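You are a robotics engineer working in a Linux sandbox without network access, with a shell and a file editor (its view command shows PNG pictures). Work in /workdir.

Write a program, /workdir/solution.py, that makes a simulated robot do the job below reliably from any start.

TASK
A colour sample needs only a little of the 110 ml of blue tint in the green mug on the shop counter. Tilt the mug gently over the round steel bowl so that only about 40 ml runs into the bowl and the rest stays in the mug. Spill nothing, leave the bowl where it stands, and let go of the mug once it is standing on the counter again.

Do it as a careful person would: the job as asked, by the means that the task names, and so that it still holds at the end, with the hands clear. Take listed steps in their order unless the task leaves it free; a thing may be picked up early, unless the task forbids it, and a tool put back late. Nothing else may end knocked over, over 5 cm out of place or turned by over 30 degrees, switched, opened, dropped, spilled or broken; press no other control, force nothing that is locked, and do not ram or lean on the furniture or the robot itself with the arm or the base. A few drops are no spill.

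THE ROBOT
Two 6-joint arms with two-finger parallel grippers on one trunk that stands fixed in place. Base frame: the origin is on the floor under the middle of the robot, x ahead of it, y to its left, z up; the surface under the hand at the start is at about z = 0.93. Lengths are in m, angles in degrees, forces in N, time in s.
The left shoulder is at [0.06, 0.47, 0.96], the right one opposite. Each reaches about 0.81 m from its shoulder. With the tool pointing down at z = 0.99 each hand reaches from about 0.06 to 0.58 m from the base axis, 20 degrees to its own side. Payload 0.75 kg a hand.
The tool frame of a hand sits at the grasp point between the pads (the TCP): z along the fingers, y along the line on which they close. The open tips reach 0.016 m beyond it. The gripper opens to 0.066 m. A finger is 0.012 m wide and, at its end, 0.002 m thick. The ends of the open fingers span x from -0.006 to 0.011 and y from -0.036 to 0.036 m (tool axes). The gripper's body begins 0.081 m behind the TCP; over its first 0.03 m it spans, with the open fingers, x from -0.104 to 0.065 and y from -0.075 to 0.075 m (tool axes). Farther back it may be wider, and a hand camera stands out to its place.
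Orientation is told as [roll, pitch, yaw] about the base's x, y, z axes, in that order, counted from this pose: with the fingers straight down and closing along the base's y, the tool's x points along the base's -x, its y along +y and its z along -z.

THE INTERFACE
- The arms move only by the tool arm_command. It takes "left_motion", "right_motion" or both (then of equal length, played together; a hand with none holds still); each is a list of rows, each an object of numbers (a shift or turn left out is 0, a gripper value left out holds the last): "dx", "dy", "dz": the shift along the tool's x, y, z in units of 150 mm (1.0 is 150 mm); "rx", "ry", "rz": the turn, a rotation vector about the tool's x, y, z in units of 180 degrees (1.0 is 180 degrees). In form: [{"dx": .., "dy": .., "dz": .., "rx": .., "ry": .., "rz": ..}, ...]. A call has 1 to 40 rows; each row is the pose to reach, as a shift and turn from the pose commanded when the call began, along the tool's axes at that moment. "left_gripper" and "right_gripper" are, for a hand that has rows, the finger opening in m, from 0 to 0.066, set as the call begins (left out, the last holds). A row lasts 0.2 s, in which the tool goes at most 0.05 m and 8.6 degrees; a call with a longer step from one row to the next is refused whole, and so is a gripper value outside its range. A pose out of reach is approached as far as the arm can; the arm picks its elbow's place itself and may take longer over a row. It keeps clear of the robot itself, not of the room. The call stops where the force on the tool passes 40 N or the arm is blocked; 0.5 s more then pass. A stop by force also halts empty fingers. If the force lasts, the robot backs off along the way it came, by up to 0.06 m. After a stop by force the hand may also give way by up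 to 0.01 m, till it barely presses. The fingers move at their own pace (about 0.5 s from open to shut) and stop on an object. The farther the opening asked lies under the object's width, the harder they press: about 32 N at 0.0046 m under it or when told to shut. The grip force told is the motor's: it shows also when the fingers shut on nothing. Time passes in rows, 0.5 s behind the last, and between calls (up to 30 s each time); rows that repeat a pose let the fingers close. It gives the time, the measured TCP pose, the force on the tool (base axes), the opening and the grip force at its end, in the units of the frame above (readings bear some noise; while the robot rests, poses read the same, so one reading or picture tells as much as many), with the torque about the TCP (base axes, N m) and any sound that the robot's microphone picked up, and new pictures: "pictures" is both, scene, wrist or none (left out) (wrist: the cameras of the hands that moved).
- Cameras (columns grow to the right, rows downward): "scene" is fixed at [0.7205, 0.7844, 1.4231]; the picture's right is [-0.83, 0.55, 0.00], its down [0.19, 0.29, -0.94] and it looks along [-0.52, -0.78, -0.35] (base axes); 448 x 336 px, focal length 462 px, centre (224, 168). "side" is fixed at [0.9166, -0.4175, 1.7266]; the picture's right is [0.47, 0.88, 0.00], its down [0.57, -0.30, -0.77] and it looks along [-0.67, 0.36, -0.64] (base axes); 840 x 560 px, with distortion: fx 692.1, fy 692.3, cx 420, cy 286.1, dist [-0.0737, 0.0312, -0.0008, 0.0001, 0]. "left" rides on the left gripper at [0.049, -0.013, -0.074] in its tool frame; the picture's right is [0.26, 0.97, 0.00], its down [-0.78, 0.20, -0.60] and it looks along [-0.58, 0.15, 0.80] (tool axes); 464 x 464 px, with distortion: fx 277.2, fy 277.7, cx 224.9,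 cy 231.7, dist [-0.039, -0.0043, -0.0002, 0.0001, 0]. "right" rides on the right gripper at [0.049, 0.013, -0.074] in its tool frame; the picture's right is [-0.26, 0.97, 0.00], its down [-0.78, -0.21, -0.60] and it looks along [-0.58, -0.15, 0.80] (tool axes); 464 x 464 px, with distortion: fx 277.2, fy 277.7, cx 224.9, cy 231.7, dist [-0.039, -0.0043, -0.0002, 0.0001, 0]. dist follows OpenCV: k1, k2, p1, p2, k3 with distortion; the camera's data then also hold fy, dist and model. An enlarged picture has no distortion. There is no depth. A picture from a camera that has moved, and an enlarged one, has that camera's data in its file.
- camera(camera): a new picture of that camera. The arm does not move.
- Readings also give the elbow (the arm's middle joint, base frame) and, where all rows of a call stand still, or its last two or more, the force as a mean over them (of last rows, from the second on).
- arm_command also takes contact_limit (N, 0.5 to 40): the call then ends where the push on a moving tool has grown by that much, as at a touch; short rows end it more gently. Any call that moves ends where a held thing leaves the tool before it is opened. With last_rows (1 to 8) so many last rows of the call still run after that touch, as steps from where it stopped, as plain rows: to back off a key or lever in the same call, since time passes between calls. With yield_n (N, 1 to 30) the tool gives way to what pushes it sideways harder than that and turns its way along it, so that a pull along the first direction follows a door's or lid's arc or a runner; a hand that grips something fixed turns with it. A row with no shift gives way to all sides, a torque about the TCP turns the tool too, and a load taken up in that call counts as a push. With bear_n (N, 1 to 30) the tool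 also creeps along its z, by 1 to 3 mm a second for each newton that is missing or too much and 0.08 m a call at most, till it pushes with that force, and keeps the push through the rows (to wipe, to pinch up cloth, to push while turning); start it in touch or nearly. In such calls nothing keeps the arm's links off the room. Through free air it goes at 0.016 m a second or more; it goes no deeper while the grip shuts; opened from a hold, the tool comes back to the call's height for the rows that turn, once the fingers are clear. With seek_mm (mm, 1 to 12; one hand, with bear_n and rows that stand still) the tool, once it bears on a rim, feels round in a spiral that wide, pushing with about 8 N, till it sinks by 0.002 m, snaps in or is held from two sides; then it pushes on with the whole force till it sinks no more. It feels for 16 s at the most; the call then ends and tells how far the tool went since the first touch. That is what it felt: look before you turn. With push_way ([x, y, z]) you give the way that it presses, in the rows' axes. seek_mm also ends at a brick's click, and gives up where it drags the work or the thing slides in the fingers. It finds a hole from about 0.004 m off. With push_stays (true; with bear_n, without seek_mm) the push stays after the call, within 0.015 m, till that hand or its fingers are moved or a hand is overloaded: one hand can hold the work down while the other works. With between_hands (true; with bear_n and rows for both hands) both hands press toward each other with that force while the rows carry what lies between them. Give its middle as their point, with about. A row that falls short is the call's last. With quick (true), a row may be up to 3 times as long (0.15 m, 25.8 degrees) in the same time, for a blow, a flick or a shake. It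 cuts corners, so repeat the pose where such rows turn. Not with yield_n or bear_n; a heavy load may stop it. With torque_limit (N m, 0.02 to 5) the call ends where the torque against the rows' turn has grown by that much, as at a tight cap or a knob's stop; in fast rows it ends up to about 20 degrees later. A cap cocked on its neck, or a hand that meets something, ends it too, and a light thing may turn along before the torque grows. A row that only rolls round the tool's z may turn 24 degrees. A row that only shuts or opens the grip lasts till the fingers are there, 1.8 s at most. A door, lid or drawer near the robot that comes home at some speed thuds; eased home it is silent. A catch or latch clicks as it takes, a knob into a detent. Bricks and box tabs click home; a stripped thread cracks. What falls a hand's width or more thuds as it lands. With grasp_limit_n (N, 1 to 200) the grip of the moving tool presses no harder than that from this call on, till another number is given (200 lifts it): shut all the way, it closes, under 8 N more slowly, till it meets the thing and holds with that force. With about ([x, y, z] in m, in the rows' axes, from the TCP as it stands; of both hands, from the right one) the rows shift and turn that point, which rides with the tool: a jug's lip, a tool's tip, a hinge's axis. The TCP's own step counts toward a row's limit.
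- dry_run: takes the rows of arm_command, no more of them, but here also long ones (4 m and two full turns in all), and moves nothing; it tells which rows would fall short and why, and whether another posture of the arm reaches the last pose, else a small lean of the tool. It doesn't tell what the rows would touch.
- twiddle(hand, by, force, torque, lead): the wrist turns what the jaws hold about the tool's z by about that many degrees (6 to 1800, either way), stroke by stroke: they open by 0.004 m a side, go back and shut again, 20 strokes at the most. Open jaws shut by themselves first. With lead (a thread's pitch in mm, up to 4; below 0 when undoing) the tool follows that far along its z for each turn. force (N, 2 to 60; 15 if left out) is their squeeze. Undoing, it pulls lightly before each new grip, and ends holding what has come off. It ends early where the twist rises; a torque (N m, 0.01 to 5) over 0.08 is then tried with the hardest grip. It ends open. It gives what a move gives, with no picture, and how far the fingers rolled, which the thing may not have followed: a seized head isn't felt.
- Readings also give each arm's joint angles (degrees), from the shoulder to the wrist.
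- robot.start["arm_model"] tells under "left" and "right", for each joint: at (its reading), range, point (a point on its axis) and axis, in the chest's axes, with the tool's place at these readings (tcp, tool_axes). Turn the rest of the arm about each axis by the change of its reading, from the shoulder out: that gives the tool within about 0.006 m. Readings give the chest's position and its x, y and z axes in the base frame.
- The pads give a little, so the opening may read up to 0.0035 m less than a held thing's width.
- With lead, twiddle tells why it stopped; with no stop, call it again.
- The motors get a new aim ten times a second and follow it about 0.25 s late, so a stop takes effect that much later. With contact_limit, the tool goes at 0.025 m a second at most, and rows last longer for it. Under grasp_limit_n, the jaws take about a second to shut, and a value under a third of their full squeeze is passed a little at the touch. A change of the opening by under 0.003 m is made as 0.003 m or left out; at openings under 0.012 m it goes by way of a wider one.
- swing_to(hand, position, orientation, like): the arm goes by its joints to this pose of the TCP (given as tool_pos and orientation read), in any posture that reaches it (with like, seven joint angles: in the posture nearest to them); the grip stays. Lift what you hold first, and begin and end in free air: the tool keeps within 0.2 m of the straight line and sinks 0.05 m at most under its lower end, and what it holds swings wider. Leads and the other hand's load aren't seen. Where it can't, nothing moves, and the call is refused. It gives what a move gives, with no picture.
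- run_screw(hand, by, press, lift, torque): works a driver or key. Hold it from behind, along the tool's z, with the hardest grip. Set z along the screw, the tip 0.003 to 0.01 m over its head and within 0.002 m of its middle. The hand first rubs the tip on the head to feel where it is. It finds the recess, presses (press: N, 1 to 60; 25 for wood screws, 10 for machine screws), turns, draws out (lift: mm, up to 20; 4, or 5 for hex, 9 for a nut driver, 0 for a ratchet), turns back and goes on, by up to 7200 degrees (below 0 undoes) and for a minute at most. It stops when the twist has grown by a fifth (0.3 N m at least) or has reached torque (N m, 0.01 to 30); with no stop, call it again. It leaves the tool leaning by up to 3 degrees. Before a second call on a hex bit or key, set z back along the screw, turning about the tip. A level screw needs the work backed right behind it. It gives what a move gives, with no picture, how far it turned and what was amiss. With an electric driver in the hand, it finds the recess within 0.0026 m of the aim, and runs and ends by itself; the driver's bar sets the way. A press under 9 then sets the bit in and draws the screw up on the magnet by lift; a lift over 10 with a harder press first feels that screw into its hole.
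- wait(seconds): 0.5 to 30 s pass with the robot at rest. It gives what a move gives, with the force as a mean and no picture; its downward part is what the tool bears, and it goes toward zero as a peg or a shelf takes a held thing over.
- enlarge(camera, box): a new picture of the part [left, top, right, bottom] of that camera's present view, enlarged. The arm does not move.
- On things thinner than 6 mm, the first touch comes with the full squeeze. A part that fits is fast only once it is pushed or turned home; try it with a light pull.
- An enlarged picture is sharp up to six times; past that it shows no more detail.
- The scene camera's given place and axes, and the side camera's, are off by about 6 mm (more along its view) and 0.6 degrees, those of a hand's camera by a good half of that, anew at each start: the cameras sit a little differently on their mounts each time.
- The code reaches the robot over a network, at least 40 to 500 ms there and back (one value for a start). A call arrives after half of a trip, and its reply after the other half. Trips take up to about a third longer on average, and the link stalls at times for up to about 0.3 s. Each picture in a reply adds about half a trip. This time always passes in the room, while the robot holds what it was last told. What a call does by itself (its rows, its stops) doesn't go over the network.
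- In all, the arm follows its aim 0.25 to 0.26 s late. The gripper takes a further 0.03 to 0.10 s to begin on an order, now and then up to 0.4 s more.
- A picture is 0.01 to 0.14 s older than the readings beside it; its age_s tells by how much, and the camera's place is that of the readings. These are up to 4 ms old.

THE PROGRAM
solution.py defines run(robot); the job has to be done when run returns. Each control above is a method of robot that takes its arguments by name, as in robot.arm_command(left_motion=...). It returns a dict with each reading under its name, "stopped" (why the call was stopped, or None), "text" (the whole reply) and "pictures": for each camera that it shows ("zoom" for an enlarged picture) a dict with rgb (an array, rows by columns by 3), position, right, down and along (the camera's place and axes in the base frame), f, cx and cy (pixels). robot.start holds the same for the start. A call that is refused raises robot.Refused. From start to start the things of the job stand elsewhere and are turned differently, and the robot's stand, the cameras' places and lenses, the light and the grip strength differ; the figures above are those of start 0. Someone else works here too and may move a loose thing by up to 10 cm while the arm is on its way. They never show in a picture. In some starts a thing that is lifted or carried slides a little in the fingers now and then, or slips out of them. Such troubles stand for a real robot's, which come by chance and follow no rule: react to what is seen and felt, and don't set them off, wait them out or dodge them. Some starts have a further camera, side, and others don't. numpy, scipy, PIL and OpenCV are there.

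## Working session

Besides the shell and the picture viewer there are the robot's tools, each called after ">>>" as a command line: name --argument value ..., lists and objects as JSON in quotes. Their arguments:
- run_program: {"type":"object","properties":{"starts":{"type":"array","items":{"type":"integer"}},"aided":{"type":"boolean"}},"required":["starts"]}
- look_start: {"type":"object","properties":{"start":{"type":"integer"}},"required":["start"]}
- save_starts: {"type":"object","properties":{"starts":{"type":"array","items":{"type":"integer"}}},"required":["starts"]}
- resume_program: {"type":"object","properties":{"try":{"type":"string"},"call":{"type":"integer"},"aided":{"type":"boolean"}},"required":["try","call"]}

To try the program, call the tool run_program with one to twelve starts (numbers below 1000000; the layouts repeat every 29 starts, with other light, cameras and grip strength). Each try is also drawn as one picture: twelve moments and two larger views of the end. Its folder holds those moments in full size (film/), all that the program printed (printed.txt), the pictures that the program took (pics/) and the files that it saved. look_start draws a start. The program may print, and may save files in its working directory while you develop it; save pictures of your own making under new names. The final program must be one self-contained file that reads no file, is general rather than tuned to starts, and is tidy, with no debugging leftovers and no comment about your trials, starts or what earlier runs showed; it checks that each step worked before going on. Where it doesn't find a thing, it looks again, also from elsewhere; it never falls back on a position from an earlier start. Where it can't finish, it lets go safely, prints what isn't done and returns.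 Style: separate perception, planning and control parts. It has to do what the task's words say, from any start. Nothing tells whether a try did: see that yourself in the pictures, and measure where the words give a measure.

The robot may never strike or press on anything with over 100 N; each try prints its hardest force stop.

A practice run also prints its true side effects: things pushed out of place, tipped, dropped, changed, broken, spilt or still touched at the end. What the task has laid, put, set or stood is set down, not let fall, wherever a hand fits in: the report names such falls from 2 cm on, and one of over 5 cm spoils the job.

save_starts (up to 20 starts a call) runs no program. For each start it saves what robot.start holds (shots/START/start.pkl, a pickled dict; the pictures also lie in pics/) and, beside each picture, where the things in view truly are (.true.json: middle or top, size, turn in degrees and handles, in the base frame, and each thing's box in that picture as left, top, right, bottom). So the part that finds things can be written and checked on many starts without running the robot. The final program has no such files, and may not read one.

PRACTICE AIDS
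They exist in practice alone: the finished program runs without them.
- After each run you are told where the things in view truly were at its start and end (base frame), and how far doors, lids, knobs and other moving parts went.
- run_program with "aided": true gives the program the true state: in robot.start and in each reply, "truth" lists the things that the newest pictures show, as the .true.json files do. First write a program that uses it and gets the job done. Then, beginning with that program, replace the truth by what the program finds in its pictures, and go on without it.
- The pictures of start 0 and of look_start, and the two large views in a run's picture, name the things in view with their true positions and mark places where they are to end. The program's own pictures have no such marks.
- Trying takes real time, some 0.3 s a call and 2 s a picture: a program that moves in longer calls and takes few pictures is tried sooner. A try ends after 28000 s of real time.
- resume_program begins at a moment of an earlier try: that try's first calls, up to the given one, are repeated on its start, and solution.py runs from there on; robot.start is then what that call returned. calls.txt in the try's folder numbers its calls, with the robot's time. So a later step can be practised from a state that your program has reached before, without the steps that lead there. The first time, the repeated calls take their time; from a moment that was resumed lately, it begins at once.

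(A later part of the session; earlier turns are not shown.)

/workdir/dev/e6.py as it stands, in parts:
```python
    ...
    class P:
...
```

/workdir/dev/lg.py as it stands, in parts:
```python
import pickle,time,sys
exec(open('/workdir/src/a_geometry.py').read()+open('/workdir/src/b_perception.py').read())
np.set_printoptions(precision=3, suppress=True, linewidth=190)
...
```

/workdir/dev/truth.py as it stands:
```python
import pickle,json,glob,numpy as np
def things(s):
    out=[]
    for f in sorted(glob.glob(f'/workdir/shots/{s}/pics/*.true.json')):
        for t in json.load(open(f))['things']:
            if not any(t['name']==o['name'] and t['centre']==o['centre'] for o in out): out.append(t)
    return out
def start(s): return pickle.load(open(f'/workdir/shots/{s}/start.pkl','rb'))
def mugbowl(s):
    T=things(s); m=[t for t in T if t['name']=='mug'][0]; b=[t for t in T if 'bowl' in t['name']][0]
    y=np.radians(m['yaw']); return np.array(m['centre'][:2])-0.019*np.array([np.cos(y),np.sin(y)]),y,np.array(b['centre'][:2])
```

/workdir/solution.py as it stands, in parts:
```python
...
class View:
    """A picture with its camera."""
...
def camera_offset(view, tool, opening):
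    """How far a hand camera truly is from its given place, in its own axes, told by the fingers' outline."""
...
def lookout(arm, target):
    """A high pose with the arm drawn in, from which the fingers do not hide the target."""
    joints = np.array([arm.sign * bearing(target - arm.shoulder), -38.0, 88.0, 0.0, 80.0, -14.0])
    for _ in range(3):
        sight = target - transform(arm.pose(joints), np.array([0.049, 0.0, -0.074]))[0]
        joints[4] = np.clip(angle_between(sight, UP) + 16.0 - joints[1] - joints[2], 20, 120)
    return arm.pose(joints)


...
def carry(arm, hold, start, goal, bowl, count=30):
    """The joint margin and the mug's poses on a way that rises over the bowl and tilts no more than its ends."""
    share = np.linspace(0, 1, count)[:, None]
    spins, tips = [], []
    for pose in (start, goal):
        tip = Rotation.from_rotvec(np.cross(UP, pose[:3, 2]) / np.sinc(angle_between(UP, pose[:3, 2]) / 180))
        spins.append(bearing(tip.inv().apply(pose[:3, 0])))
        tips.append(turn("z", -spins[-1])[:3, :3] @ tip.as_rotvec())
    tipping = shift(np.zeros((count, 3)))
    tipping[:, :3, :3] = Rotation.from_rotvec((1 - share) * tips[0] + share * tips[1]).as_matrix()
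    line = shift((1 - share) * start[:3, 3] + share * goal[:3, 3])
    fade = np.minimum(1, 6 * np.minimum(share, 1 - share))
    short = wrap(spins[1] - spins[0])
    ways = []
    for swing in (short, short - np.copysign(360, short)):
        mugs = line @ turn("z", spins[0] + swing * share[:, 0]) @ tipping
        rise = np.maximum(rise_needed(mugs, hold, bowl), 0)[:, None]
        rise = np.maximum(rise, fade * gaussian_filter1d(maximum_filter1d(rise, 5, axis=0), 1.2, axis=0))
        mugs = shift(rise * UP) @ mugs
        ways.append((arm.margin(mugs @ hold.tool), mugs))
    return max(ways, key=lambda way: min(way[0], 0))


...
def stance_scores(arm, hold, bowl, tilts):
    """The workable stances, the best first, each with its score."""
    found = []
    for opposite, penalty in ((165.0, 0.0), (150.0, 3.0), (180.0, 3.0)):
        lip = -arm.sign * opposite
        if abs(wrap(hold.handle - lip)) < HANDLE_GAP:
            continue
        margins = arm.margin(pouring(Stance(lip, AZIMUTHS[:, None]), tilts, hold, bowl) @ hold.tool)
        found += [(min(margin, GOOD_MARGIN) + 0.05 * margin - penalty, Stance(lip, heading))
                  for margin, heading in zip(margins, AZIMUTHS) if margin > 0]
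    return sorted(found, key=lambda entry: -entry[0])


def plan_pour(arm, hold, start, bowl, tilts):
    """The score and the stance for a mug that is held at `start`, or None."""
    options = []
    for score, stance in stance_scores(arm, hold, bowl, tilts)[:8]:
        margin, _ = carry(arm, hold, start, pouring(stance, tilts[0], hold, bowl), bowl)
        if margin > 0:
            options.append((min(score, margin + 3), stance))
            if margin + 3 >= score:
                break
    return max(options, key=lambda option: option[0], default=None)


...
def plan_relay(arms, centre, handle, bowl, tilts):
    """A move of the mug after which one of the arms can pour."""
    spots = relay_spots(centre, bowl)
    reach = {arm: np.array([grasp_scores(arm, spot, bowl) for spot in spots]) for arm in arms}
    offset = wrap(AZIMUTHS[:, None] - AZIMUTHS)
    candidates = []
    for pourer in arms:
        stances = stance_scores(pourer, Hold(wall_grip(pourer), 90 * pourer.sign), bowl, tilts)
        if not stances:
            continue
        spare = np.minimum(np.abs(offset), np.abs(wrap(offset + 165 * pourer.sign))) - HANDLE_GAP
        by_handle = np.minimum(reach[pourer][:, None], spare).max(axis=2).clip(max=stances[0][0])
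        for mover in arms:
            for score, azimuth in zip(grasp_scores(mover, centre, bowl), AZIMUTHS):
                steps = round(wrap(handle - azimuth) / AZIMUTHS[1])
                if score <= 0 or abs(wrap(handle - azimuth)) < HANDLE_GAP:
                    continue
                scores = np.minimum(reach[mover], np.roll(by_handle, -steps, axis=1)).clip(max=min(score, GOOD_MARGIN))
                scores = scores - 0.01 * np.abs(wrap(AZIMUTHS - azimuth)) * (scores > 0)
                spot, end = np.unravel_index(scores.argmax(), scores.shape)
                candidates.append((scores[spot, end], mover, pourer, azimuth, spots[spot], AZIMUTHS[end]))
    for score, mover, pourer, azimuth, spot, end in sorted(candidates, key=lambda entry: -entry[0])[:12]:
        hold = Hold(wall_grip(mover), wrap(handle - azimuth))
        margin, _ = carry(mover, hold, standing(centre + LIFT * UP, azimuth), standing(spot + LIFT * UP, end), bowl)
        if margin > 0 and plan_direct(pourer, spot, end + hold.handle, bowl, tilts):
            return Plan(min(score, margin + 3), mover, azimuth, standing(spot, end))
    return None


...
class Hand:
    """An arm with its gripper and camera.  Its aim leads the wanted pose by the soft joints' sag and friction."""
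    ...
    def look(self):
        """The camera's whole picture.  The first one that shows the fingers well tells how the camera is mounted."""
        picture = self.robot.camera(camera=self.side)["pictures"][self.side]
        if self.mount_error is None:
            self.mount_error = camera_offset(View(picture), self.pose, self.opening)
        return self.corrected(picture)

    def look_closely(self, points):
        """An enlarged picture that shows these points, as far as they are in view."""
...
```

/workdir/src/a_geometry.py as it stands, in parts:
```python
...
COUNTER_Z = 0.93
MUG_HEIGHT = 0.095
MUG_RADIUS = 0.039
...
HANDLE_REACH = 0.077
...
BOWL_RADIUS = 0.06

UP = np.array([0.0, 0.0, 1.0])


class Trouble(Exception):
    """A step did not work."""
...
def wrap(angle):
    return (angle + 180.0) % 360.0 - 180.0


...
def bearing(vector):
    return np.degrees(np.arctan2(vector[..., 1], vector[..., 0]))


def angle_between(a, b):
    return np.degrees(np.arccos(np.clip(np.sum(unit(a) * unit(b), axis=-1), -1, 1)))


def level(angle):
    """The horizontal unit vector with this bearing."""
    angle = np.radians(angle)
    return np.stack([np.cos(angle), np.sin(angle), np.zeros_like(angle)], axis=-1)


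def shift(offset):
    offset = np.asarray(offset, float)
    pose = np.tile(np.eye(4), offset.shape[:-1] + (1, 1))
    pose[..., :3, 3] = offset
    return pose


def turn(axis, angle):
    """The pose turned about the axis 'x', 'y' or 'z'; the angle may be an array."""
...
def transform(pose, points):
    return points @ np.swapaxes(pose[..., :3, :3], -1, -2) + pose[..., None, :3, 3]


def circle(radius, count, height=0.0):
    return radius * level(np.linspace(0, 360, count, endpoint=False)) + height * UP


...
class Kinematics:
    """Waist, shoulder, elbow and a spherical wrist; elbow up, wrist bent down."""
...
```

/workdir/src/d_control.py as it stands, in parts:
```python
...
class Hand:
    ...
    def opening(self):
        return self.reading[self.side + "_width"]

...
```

```bash
cd /workdir
cat > src/c_planning.py <<'E'


# --------------------------------------------------------------------------
# Planning
# --------------------------------------------------------------------------

GRIP_LEAN = 26.0              # of the fingers along the wall, so that the camera looks into the mug
GRIP_DEPTH = 0.009            # a deeper pinch wedges on the curved wall and turns the mug
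HANDLE_GAP = 52.0             # least angle from the handle to the fingers or the lip
APPROACH = 0.07
LIFT = 0.035
BOWL_CLEARANCE = 0.028
BOWL_GAP = 0.135              # least distance from the bowl's axis to a place for the mug
CLUTTER_HEIGHT = 0.13         # of unknown things farther back on the counter
FREE_BEHIND = 0.06            # how far behind the mug's axis low parts of the hand may freely go
GOOD_MARGIN = 12.0
AZIMUTHS = np.arange(0.0, 360.0, 10.0)
LIP_COSTS = {150.0: 0.0, 165.0: 0.5, 135.0: 1.0, 120.0: 2.5, 180.0: 3.0}    # by the angle from the fingers
INSET_COSTS = {0.0: 0.0, 0.012: 1.5, 0.024: 4.0}

HAND_POINTS = np.array(
    [[x, y, z] for x in (-0.02, 0.02) for y in (-0.075, 0.075) for z in (-0.081, -0.11)]
    + [[-0.115, y, z] for y in (-0.025, 0.025) for z in (-0.081, -0.145)]
    + [[0.065, 0.0, -0.081], [0.0, 0.0, 0.016]])
MUG_POINTS = np.vstack([circle(MUG_RADIUS, 12, -depth) for depth in np.linspace(0, MUG_HEIGHT, 5)] + [HANDLE_LINE])


@dataclass
class Stance:
    """A way to pour: the lip's bearing on the mug and in the room, and its offset from the bowl's middle."""
    lip: float
    heading: float
    inset: np.ndarray


@dataclass
class Plan:
    """Which arm takes the mug with which hold; it pours, or stands the mug at the pose `relay`."""
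    score: float
    arm: Kinematics
    hold: np.ndarray
    relay: np.ndarray = None


def wall_hold(arm, angle):
    """The tool's pose on the mug at this angle from the handle: one finger inside, the camera over the opening."""
    return (turn("z", angle) @ shift([0.034, 0.003 * arm.sign, -GRIP_DEPTH]) @ turn("z", 90 * arm.sign)
            @ turn("y", -GRIP_LEAN) @ turn("x", 180))


def backed_off(tool):
    return tool @ shift(-APPROACH * UP)


def standing(place, heading):
    return shift(place * [1, 1, 0] + (COUNTER_Z + MUG_HEIGHT) * UP) @ turn("z", heading)


def lifted(mug):
    return shift(LIFT * UP) @ mug


def lookout(arm, target):
    """A high pose with the arm drawn in, from which the fingers do not hide the target."""
    joints = np.array([arm.sign * bearing(target - arm.shoulder), -38.0, 88.0, 0.0, 80.0, -14.0])
    for _ in range(3):
        sight = target - transform(arm.pose(joints), np.array([0.049, 0.0, -0.074]))[0]
        joints[4] = np.clip(angle_between(sight, UP) + 16.0 - joints[1] - joints[2], 20, 120)
    return arm.pose(joints)


def overlooks(arm, centre):
    """Poses from which the camera looks down into the mug past the fingertips, the best first."""
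    outward = bearing(centre - arm.shoulder)
    slants, rolls = np.meshgrid([6.0, 14.0, 22.0, 30.0], np.arange(-180.0, 180.0, 30.0))
    tools = (shift(centre) @ turn("z", outward) @ turn("y", -slants.ravel()) @ shift(0.2 * UP)
             @ turn("z", rolls.ravel()) @ turn("y", -19.0) @ turn("x", 180) @ shift([-0.049, 0.0, 0.074]))
    margins = arm.margin(tools[:, None])
    order = np.argsort(0.4 * slants.ravel() + 0.01 * np.abs(rolls.ravel()) - margins.clip(max=GOOD_MARGIN))
    return [tools[index] for index in order if margins[index] > 0]


def rise_needed(mugs, hold, bowl, beside):
    """How far each pose of the held mug must rise to keep mug and hand off the bowl and the height `beside` it."""
    points = transform(mugs, np.vstack([MUG_POINTS, transform(hold, HAND_POINTS)]))
    beyond = np.linalg.norm(points[..., :2] - bowl[:2], axis=-1) - BOWL_RADIUS
    floor = np.interp(beyond, [0.015, 0.035], [bowl[2] + BOWL_CLEARANCE, beside])
    return (floor - points[..., 2]).max(axis=-1)


def pouring(stance, tilt, hold, bowl):
    """The mug's poses with its lip over the bowl, as low as is safe.  At small tilts the inset grows, for reach."""
    inset = np.interp(tilt, [40, 56], [2.1, 1])[..., None] * stance.inset
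    mugs = (shift(bowl + inset) @ turn("z", stance.heading) @ turn("y", tilt)
            @ shift([-MUG_RADIUS, 0, 0]) @ turn("z", -stance.lip))
    return shift(rise_needed(mugs, hold, bowl, bowl[2] - 0.01)[..., None] * UP) @ mugs


def carry(arm, hold, start, goal, bowl, count=30):
    """The joint margin and the mug's poses on a way that rises over the bowl and tilts no more than its ends."""
    share = np.linspace(0, 1, count)[:, None]
    spins, tips = [], []
    for pose in (start, goal):
        tip = Rotation.from_rotvec(np.cross(UP, pose[:3, 2]) / np.sinc(angle_between(UP, pose[:3, 2]) / 180))
        spins.append(bearing(tip.inv().apply(pose[:3, 0])))
        tips.append(turn("z", -spins[-1])[:3, :3] @ tip.as_rotvec())
    tipping = shift(np.zeros((count, 3)))
    tipping[:, :3, :3] = Rotation.from_rotvec((1 - share) * tips[0] + share * tips[1]).as_matrix()
    line = shift((1 - share) * start[:3, 3] + share * goal[:3, 3])
    fade = np.minimum(1, 6 * np.minimum(share, 1 - share))
    short = wrap(spins[1] - spins[0])
    ways = []
    for swing in (short, short - np.copysign(360, short)):
        mugs = line @ turn("z", spins[0] + swing * share[:, 0]) @ tipping
        rise = np.maximum(rise_needed(mugs, hold, bowl, COUNTER_Z + LIFT), 0)[:, None]
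        rise = np.maximum(rise, fade * gaussian_filter1d(maximum_filter1d(rise, 5, axis=0), 1.2, axis=0))
        mugs = shift(rise * UP) @ mugs
        ways.append((arm.margin(mugs @ hold), mugs))
    return max(ways, key=lambda way: min(way[0], 0))


def grip_scores(arm, tools, place, bowl):
    """How well the hand reaches these poses on a standing mug, and leaves them, with room to spare."""
    hand = transform(tools, HAND_POINTS)
    low = hand[..., 2] < COUNTER_Z + CLUTTER_HEIGHT
    overhang = np.where(low, hand[..., 0] - place[0], 0).max(axis=-1)
    bowl_gap = np.where(low, np.linalg.norm(hand[..., :2] - bowl[:2], axis=-1), 1).min(axis=-1) - BOWL_RADIUS
    margin = arm.margin(np.stack([backed_off(tools), tools, lifted(tools)], axis=-3))
    return np.minimum.reduce([margin, 500 * (FREE_BEHIND - overhang) + GOOD_MARGIN, 500 * (bowl_gap - 0.025)])


def stance_scores(arm, hold, bowl, tilts):
    """The workable stances, the best first, each with its score."""
    found = []
    for opposite, lip_cost in LIP_COSTS.items():
        lip = wrap(bearing(hold[:3, 3]) - arm.sign * (opposite + 5))
        if abs(lip) < HANDLE_GAP:
            continue
        for length, inset_cost in INSET_COSTS.items():
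            inset = length * level(bearing(arm.shoulder - bowl))
            margins = arm.margin(pouring(Stance(lip, AZIMUTHS[:, None], inset), tilts, hold, bowl) @ hold)
            found += [(min(margin, GOOD_MARGIN) + 0.05 * margin - lip_cost - inset_cost, Stance(lip, heading, inset))
                      for margin, heading in zip(margins, AZIMUTHS) if margin > 0]
            if margins.max() > GOOD_MARGIN:
                break
    return sorted(found, key=lambda entry: -entry[0])


def plan_pour(arm, hold, start, bowl, tilts):
    """The score and the stance for a mug that is held at `start`, or None."""
    options = []
    for score, stance in stance_scores(arm, hold, bowl, tilts)[:10]:
        margin, _ = carry(arm, hold, start, pouring(stance, tilts[0], hold, bowl), bowl)
        if margin > 0:
            options.append((min(score, margin + 3), stance))
            if margin + 3 >= score:
                break
    return max(options, key=lambda option: option[0], default=None)


def plan_direct(arm, mug, bowl, tilts):
    angles = AZIMUTHS[np.abs(wrap(AZIMUTHS)) >= HANDLE_GAP]
    holds = wall_hold(arm, angles)
    scores = grip_scores(arm, mug @ holds, mug[:3, 3], bowl)
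    best = None
    for index in np.argsort(-scores):
        if scores[index] <= 0 or (best and best.score > min(scores[index], GOOD_MARGIN) - 0.5):
            break
        pour = plan_pour(arm, holds[index], lifted(mug), bowl, tilts)
        if pour and (not best or min(scores[index], pour[0]) > best.score):
            best = Plan(min(scores[index], pour[0]), arm, holds[index])
    return best


def free_places(centre, bowl):
    """Places from the mug's toward the bowl's, where the counter is known to be."""
    places = [centre + share * (bowl - centre) * [1, 1, 0] for share in np.linspace(0, 1, 31)]
    front = min(centre[0], bowl[0] - BOWL_RADIUS + MUG_RADIUS)
    places += [np.array([front, place[1], place[2]]) for place in places]
    return [centre] + [place for place in places if np.linalg.norm((place - bowl)[:2]) > BOWL_GAP]


def handle_room(place, headings, bowl):
    tips = place + HANDLE_REACH * level(headings)
    return 500 * (np.linalg.norm((tips - bowl)[..., :2], axis=-1) - BOWL_RADIUS - 0.02)


def plan_relay(arms, mug, bowl, tilts):
    """A move of the mug after which one of the arms can pour."""
    places, heading = free_places(mug[:3, 3], bowl), bearing(mug[:3, 0])
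    angles = [angle for angle in AZIMUTHS if abs(wrap(angle)) >= HANDLE_GAP]
    reach = {arm: np.array([grip_scores(arm, standing(place, AZIMUTHS) @ wall_hold(arm, 0), place, bowl)
                            for place in places]) for arm in arms}

    def reach_by_heading(arm, angle):
        return np.roll(reach[arm], -round(angle / AZIMUTHS[1]), axis=1)

    onward = np.full((len(places), len(AZIMUTHS)), -np.inf)
    for arm in arms:
        for angle in angles if reach[arm].max() > 0 else []:
            for score, _ in stance_scores(arm, wall_hold(arm, angle), bowl, tilts)[:1]:
                onward = np.maximum(onward, reach_by_heading(arm, angle).clip(max=score))
    onward = np.minimum(onward, [handle_room(place, AZIMUTHS, bowl) for place in places])
    candidates = []
    for arm in arms:
        for angle in angles:
            hold = wall_hold(arm, angle)
            pick = min(grip_scores(arm, mug @ hold, mug[:3, 3], bowl), GOOD_MARGIN)
            scores = np.minimum(onward, reach_by_heading(arm, angle)).clip(max=pick)
            scores -= 0.01 * np.abs(wrap(AZIMUTHS - heading)) * (scores > 2)
            place, end = np.unravel_index(scores.argmax(), scores.shape)
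            if pick > 0 and scores[place, end] > 0:
                candidates.append(Plan(scores[place, end], arm, hold, standing(places[place], AZIMUTHS[end])))
    for plan in sorted(candidates, key=lambda entry: -entry.score)[:12]:
        margin, _ = carry(plan.arm, plan.hold, lifted(mug), lifted(plan.relay), bowl)
        if margin > 0 and any(plan_direct(arm, plan.relay, bowl, tilts) for arm in arms):
            return replace(plan, score=min(plan.score, margin + 3))
    return None


def plan_job(arms, mug, bowl, tilts):
    """The next pick: straight to the pour where that leaves room at the joints, else by way of a nearer place."""
    plans = [plan for plan in (plan_direct(arm, mug, bowl, tilts) for arm in arms) if plan]
    if not any(plan.score > 6 for plan in plans):
        relay = plan_relay(arms, mug, bowl, tilts)
        plans += [replace(relay, score=relay.score - 4)] if relay else []
    return max(plans, key=lambda plan: plan.score, default=None)


def plan_set_down(arm, hold, start, wanted, bowl):
    """The mug's pose on the counter nearest to the wanted one that the hand reaches, or None."""
    options = []
    turns = wrap(AZIMUTHS)
    for place in free_places(wanted[:3, 3], bowl):
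        mugs = shift(place - wanted[:3, 3]) @ wanted @ turn("z", turns)
        scores = np.minimum(grip_scores(arm, mugs @ hold, place, bowl), handle_room(place, bearing(mugs[:, :3, 0]), bowl))
        costs = np.linalg.norm(place - wanted[:3, 3]) * 200 + np.abs(turns) / 10 - scores.clip(max=2)
        options += [(cost, mug) for cost, score, mug in zip(costs, scores, mugs) if score > -3]
    for _, mug in sorted(options, key=lambda option: option[0])[:30]:
        if carry(arm, hold, start, lifted(mug), bowl)[0] > min(arm.margin((start @ hold)[None]), 0) - 3:
            return mug
    return None
E
python3 - <<'E'
p='/workdir/src/a_geometry.py'; s=open(p).read()
s=s.replace('''UP = np.array([0.0, 0.0, 1.0])
''','''UP = np.array([0.0, 0.0, 1.0])
HANDLE_LINE = np.array([[0.048, 0, -0.016], [0.058, 0, -0.02], [0.066, 0, -0.03], [0.071, 0, -0.045],
                        [0.066, 0, -0.06], [0.058, 0, -0.07]])
''')
open(p,'w').write(s)
E
cd dev; cat > pe.py <<'E'
import time,sys
exec(open('../src/a_geometry.py').read()+open('../src/c_planning.py').read())
from truth import *
st=start(0); arms=[Kinematics(st,s) for s in ('left','right')]; names=dict(zip(arms,'LR'))
def clear(P,T):
    best=(999,'')
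    for t in T:
        if t['name']=='mug' or t['centre'][2]<.9 or 'bowl' in t['name']: continue
        c=np.array(t['centre']); h=np.array(t['size'])/2; d=(P.reshape(-1,3)-c)@turn('z',t['yaw'])[:3,:3]
        if 'cone' in t['name']:
            r=h[0]*(1-.45*np.clip((d[:,2]+h[2])/(2*h[2]),0,1)); g=np.hypot(np.maximum(np.hypot(d[:,0],d[:,1])-r,0),np.maximum(abs(d[:,2])-h[2],0))
        else: g=np.linalg.norm(np.maximum(abs(d)-h,0),axis=1)
        best=min(best,(round(g.min()*1e3),t['name'][-4:]))
    return best
def pts(hold): return np.vstack([MUG_POINTS,transform(hold,HAND_POINTS)])
tilts=np.array([40.,48,56,64,72,80])
def ev(mug,b,T):
    out=''; t0=time.time()
    for k in range(3):
        p=plan_job(arms,mug,b,tilts)
        if not p: return out+' NO PLAN'
        o=overlooks(p.arm,mug[:3,3]); tool=mug@p.hold
        if o:
            z=transform(p.arm.pose(np.linspace(p.arm.joints(o[0]),p.arm.joints(backed_off(tool)),20)),HAND_POINTS)[...,2].min()
        out+=' | %s %.0f az %.0f ov %d z %.0f'%(names[p.arm],p.score,bearing(tool[:3,3]-mug[:3,3]),len(o),(z-1.025)*1e3 if o else 0)
        if p.relay is None: break
        mg,path=carry(p.arm,p.hold,lifted(mug),lifted(p.relay),b); path=np.concatenate([mug[None],path,p.relay[None]])
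        out+=' relay %s turn %.0f %s'%(p.relay[:2,3].round(2),wrap(bearing(p.relay[:3,0])-bearing(mug[:3,0])),clear(transform(path,pts(p.hold)),T)); mug=p.relay
    else: return out+' LOOP'
    sc,stn=plan_pour(p.arm,p.hold,lifted(mug),b,tilts); P=pouring(stn,tilts,p.hold,b)
    mg,path=carry(p.arm,p.hold,lifted(mug),P[0],b); path=np.concatenate([mug[None],path,P])
    lipz=transform(P,MUG_RADIUS*level(stn.lip))[:,0,2]-1
    return out+' lip %.0f eta %.0f in %.0f %s q %s lipz %s %.1fs'%(abs(wrap(stn.lip-bearing(p.hold[:3,3])))-5,stn.heading,np.linalg.norm(stn.inset)*1e3,clear(transform(path,pts(p.hold)),T),p.arm.joints(P[-2]@p.hold).round().astype(int)[2:],(lipz[[0,3,5]]*1e3).round().astype(int),time.time()-t0)
if __name__=='__main__':
  for s in range(29):
    m,y,b=mugbowl(s); print(s,m.round(2),b.round(2),ev(standing(np.r_[m,0],np.degrees(y)),np.r_[b,1.0],things(s)))
E
python3 pe.py
```

```text
0 [0.4  0.23] [ 0.44 -0.1 ]  | L 6 az 145 ov 41 z 40 lip 120 eta 170 in 24 (121, 'cone') q [  75 -114   47  -90] lipz [100  79  88] 0.2s
1 [0.4 0.2] [ 0.38 -0.14]  | L 6 az 146 ov 40 z 40 lip 120 eta 160 in 24 (141, 'cone') q [  75 -118   42  -87] lipz [100  79  88] 0.2s
2 [0.39 0.17] [ 0.42 -0.03]  | L 10 az 131 ov 36 z 40 lip 135 eta 180 in 0 (92, 'cone') q [  85 -109   51 -105] lipz [101  69  61] 0.1s
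3 [0.46 0.13] [ 0.39 -0.09]  | L 9 az 104 ov 29 z 40 lip 120 eta 170 in 12 (115, 'cone') q [  80 -113   51  -90] lipz [100  74  88] 0.2s
4 [0.38 0.18] [ 0.38 -0.17]  | L 8 az 71 ov 40 z 40 relay [ 0.36 -0.01] turn 4 (163, 'cone') | R 12 az -95 ov 20 z 40 lip 150 eta 140 in 0 (160, 'dish') q [ 110  -89   83 -121] lipz [101  69  54] 0.9s
5 [0.39 0.4 ] [0.44 0.04]  | L 13 az 115 ov 44 z 40 lip 150 eta 210 in 0 (88, 'cone') q [  78  -90   72 -132] lipz [101  69  54] 0.0s
6 [0.36 0.28] [ 0.36 -0.04]  | L 12 az 103 ov 43 z 40 lip 135 eta 190 in 0 (129, 'cone') q [  83  -99   68 -111] lipz [101  69  61] 0.0s
7 [0.51 0.17] [ 0.44 -0.1 ]  | L 2 az 9 ov 22 z 40 relay [0.42 0.17] turn -4 (131, 'reel') | L 6 az 145 ov 36 z 40 lip 120 eta 170 in 24 (235, 'reel') q [  74 -113   47  -91] lipz [100  79  88] 0.7s
8 [0.39 0.19] [ 0.31 -0.21]  | L 8 az 2 ov 41 z 40 relay [0.29 0.07] turn -7 (74, 'cone') | R 12 az -45 ov 12 z 40 lip 150 eta 140 in 0 (162, ' tag') q [ 122  -85   90 -118] lipz [101  69  54] 0.9s
9 [0.45 0.27] [ 0.45 -0.03]  | L 9 az 160 ov 38 z 40 lip 150 eta 210 in 24 (45, 'cone') q [  63  -88   75 -138] lipz [101  69  54] 0.2s
10 [0.34 0.24] [ 0.32 -0.05]  | L 12 az 101 ov 43 z 40 lip 135 eta 180 in 0 (29, 'cone') q [  90 -104   62 -107] lipz [101  69  61] 0.0s
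11 [0.49 0.18] [ 0.36 -0.09]  | L 10 az 111 ov 29 z 40 lip 135 eta 180 in 12 (279, 'dish') q [  77 -102   58 -112] lipz [100  68  61] 0.1s
12 [0.43 0.25] [ 0.4 -0.1]  | L 9 az 88 ov 41 z 40 lip 120 eta 170 in 12 (120, 'cone') q [  76 -112   50  -91] lipz [100  74  88] 0.2s
13 [0.39 0.07] [ 0.31 -0.06]  | L 11 az 96 ov 29 z 40 lip 150 eta 200 in 12 (127, 'cone') q [  75  -88   79 -133] lipz [101  69  54] 0.1s
14 [0.37 0.36] [0.35 0.02]  | L 13 az 110 ov 44 z 40 lip 150 eta 210 in 0 (121, 'cone') q [  83  -88   83 -130] lipz [101  69  54] 0.0s
15 [0.43 0.26] [ 0.41 -0.03]  | L 12 az 124 ov 41 z 40 lip 135 eta 190 in 0 (110, 'cone') q [  80 -101   62 -111] lipz [100  68  61] 0.0s
16 [0.32 0.05] [ 0.3 -0.2]  | L 8 az 53 ov 31 z 40 relay [0.31 0.  ] turn 2 (162, 'cone') | R 13 az -95 ov 22 z 40 lip 150 eta 150 in 0 (167, ' tag') q [ 127  -89   83 -118] lipz [101  69  54] 0.9s
17 [0.34 0.2 ] [ 0.32 -0.1 ]  | L 11 az 70 ov 41 z 40 lip 120 eta 160 in 0 (46, 'cone') q [  86 -116   47  -87] lipz [101  75 103] 0.1s
18 [0.49 0.12] [ 0.37 -0.09]  | L 10 az 108 ov 20 z 40 lip 135 eta 180 in 12 (137, 'cone') q [  76 -102   57 -112] lipz [101  70  61] 0.1s
19 [0.46 0.18] [ 0.47 -0.05]  | L 9 az 126 ov 31 z 40 lip 120 eta 170 in 12 (75, 'cone') q [  80 -120   42  -84] lipz [100  76  88] 0.1s
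20 [0.36 0.17] [ 0.45 -0.21]  | L 8 az 1 ov 41 z 40 relay [0.36 0.03] turn 4 (72, 'cone') | R 13 az -55 ov 12 z 40 lip 150 eta 130 in 0 (103, 'dish') q [ 103  -89   82 -123] lipz [100  69  53] 0.7s
21 [0.51 0.13] [ 0.46 -0.11]  NO PLAN
22 [0.36 0.17] [ 0.32 -0.1 ]  | L 10 az 119 ov 41 z 40 lip 120 eta 160 in 0 (140, 'cone') q [  84 -116   47  -87] lipz [100  75 103] 0.1s
23 [0.47 0.15] [ 0.44 -0.11]  | L 5 az 122 ov 29 z 40 lip 120 eta 170 in 24 (137, 'reel') q [  71 -112   46  -92] lipz [100  79  88] 0.5s
24 [0.45 0.26] [0.42 0.  ]  | L 12 az 147 ov 38 z 40 lip 135 eta 190 in 0 (78, 'cone') q [  88 -104   61 -107] lipz [100  68  61] 0.1s
25 [0.43 0.31] [ 0.34 -0.14]  | L 8 az 156 ov 41 z 40 lip 120 eta 160 in 12 (79, 'cone') q [  77 -115   46  -89] lipz [100  75  88] 0.2s
26 [0.43 0.34] [ 0.44 -0.16]  | L 7 az 101 ov 41 z 40 relay [0.41 0.  ] turn -46 (111, 'cone') | R 12 az -55 ov 12 z 40 lip 150 eta 130 in 0 (162, 'dish') q [  95  -87   87 -125] lipz [101  69  54] 0.7s
27 [0.5  0.11] [ 0.4  -0.14]  | L 8 az 105 ov 20 z 40 relay [0.38 0.02] turn -10 (227, 'reel') | R 13 az -55 ov 12 z 40 lip 150 eta 150 in 0 (142, ' tag') q [ 107  -94   71 -121] lipz [100  69  53] 0.6s
28 [0.49 0.16] [ 0.44 -0.01]  | L 11 az 114 ov 22 z 40 lip 120 eta 180 in 0 (54, 'cone') q [  84 -110   55  -92] lipz [101  75 103] 0.1s
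```

```bash
cd /workdir; python3 - <<'E'
p='/workdir/src/c_planning.py'; s=open(p).read()
s=s.replace('''LIP_COSTS = {150.0: 0.0, 165.0: 0.5, 135.0: 1.0, 120.0: 2.5, 180.0: 3.0}    # by the angle from the fingers
INSET_COSTS = {0.0: 0.0, 0.012: 1.5, 0.024: 4.0}
''','''LIP_WORTH = {155.0: 1.0, 170.0: 0.95, 140.0: 0.92, 125.0: 0.78, 185.0: 0.75}    # by the angle from the fingers
INSET_WORTH = {0.0: 1.0, 0.012: 0.88, 0.024: 0.7}
RELAY_WORTH = 0.65
''')
a=s.index('    for opposite, lip_cost'); b=s.index('            if margins.max() > GOOD')
s=s[:a]+'''    for opposite, lip_worth in LIP_WORTH.items():
        lip = wrap(bearing(hold[:3, 3]) - arm.sign * opposite)
        if abs(lip) < HANDLE_GAP:
            continue
        for length, inset_worth in INSET_WORTH.items():
            inset = length * level(bearing(arm.shoulder - bowl))
            margins = arm.margin(pouring(Stance(lip, AZIMUTHS[:, None], inset), tilts, hold, bowl) @ hold)
            scores = margins.clip(max=GOOD_MARGIN) * lip_worth * inset_worth + 0.05 * margins
            found += [(score, Stance(lip, heading, inset)) for score, heading in zip(scores, AZIMUTHS) if score > 0]
'''+s[b:]
s=s.replace('relay.score - 4','relay.score * RELAY_WORTH').replace('plan.score > 6 for','plan.score > GOOD_MARGIN * RELAY_WORTH for')
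s=s.replace('''            scores -= 0.01 * np.abs(wrap(AZIMUTHS - heading)) * (scores > 2)
''','''            scores *= 1 - np.abs(wrap(AZIMUTHS - heading)) / 1000
''')
open(p,'w').write(s)
E
cd dev; python3 pe.py | grep -E "^(0|1|4|7|21|23|26|27) "; cat > pe4.py <<'E'
from pe import *
rng=np.random.default_rng(1); n=0
for k in range(120):
    m=np.array([rng.uniform(.32,.53),rng.uniform(.03,.42)]); b=np.array([rng.uniform(.30,.49),rng.uniform(-.23,.05)]); y=rng.uniform(0,360)
    if np.linalg.norm(m-b)<.17: continue
    o=ev(standing(np.r_[m,0],y),np.r_[b,1.0],[]); n+=1
    if 'NO' in o or 'LOOP' in o or o.count('|')>2: print(m.round(2),b.round(2),round(y),o)
print(n)
E
python3 pe4.py
```

```text
0 [0.4  0.23] [ 0.44 -0.1 ]  | L 7 az 145 ov 41 z 40 lip 120 eta 170 in 24 (121, 'cone') q [  75 -114   47  -90] lipz [100  79  88] 0.7s
1 [0.4 0.2] [ 0.38 -0.14]  | L 8 az -4 ov 40 z 40 relay [0.36 0.03] turn -1 (109, 'cone') | R 13 az -55 ov 12 z 40 lip 150 eta 140 in 0 (183, 'dish') q [ 102  -88   85 -123] lipz [100  69  53] 0.7s
4 [0.38 0.18] [ 0.38 -0.17]  | L 8 az 71 ov 40 z 40 relay [ 0.36 -0.01] turn 4 (163, 'cone') | R 12 az -95 ov 20 z 40 lip 150 eta 140 in 0 (160, 'dish') q [ 110  -89   83 -121] lipz [101  69  54] 0.8s
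7 [0.51 0.17] [ 0.44 -0.1 ]  | L 5 az 9 ov 22 z 40 relay [0.42 0.17] turn -4 (131, 'reel') | L 7 az 145 ov 36 z 40 lip 120 eta 170 in 24 (235, 'reel') q [  74 -113   47  -91] lipz [100  79  88] 1.0s
21 [0.51 0.13] [ 0.46 -0.11]  | L 2 az 23 ov 20 z 40 relay [0.44 0.13] turn 2 (80, 'cone') | L 3 az 125 ov 29 z 40 lip 120 eta 170 in 24 (181, 'cone') q [  67 -112   44  -93] lipz [101  80  88] 1.1s
23 [0.47 0.15] [ 0.44 -0.11]  | L 6 az 122 ov 29 z 40 lip 120 eta 170 in 24 (137, 'reel') q [  71 -112   46  -92] lipz [100  79  88] 0.6s
26 [0.43 0.34] [ 0.44 -0.16]  | L 7 az 101 ov 41 z 40 relay [0.41 0.  ] turn -46 (111, 'cone') | R 12 az -55 ov 12 z 40 lip 150 eta 130 in 0 (162, 'dish') q [  95  -87   87 -125] lipz [101  69  54] 0.7s
27 [0.5  0.11] [ 0.4  -0.14]  | L 8 az 105 ov 20 z 40 relay [0.38 0.02] turn -10 (227, 'reel') | R 13 az -55 ov 12 z 40 lip 150 eta 150 in 0 (142, ' tag') q [ 107  -94   71 -121] lipz [100  69  53] 0.7s
[0.51 0.05] [ 0.4 -0.1] 22  NO PLAN
[0.41 0.07] [ 0.42 -0.12] 261  | L 8 az 86 ov 25 z 40 relay [0.4  0.01] turn -31 (999, '') | L 8 az 55 ov 20 z 40 relay [0.4  0.01] turn 0 (999, '') | L 8 az 55 ov 20 z 40 relay [0.4  0.01] turn 0 (999, '') LOOP
[0.52 0.41] [ 0.49 -0.22] 298  NO PLAN
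103
```

```bash
cd /workdir; cat > dev/e7.py <<'E'

import pickle
def run(robot):
    log=[]; L,R=Hand(robot,'left'),Hand(robot,'right')
    T=robot.start['truth']; T=T['things'] if isinstance(T,dict) else T
    m=[t for t in T if t['name']=='mug'][0]; b=[t for t in T if 'bowl' in t['name']][0]
    c=np.r_[m['centre'][:2],1.025]-0.019*level(m['yaw']); bowl=np.r_[b['centre'][:2],1.0]
    def rec(tag,h,v):
        log.append(dict(tag=tag,rgb=v.rgb.astype(np.uint8),pose=v.pose,focal=v.focal,centre=v.centre,lens=v.lens,tool=h.pose,mug=c,yaw=m['yaw'],bowl=bowl,w=h.opening,side=h.side,err=h.mount_error))
    for h in (L,R):
        h.mount_error=camera_offset(View(robot.start['pictures'][h.side]),h.pose,h.opening)
    for h,ts in ((L,[(0.38,0.33),(0.42,0.15),(0.42,-0.05)]),(R,[(0.40,-0.2),(0.42,-0.03)])):
        for t in ts:
            h.swing(lookout(h.arm,np.r_[t,1.01])); rec('look',h,h.look())
        rec('bowl',h,h.look_closely(bowl+circle(0.11,12)))
    L.swing(overlooks(L.arm,c)[0]); rec('top',L,L.look()); rec('topzoom',L,L.look_closely(c+circle(0.09,12)))
    pickle.dump(log,open('log.pkl','wb'))
E
cat src/[a-d]_*.py dev/e7.py > solution.py
```

```text
(no output)
```

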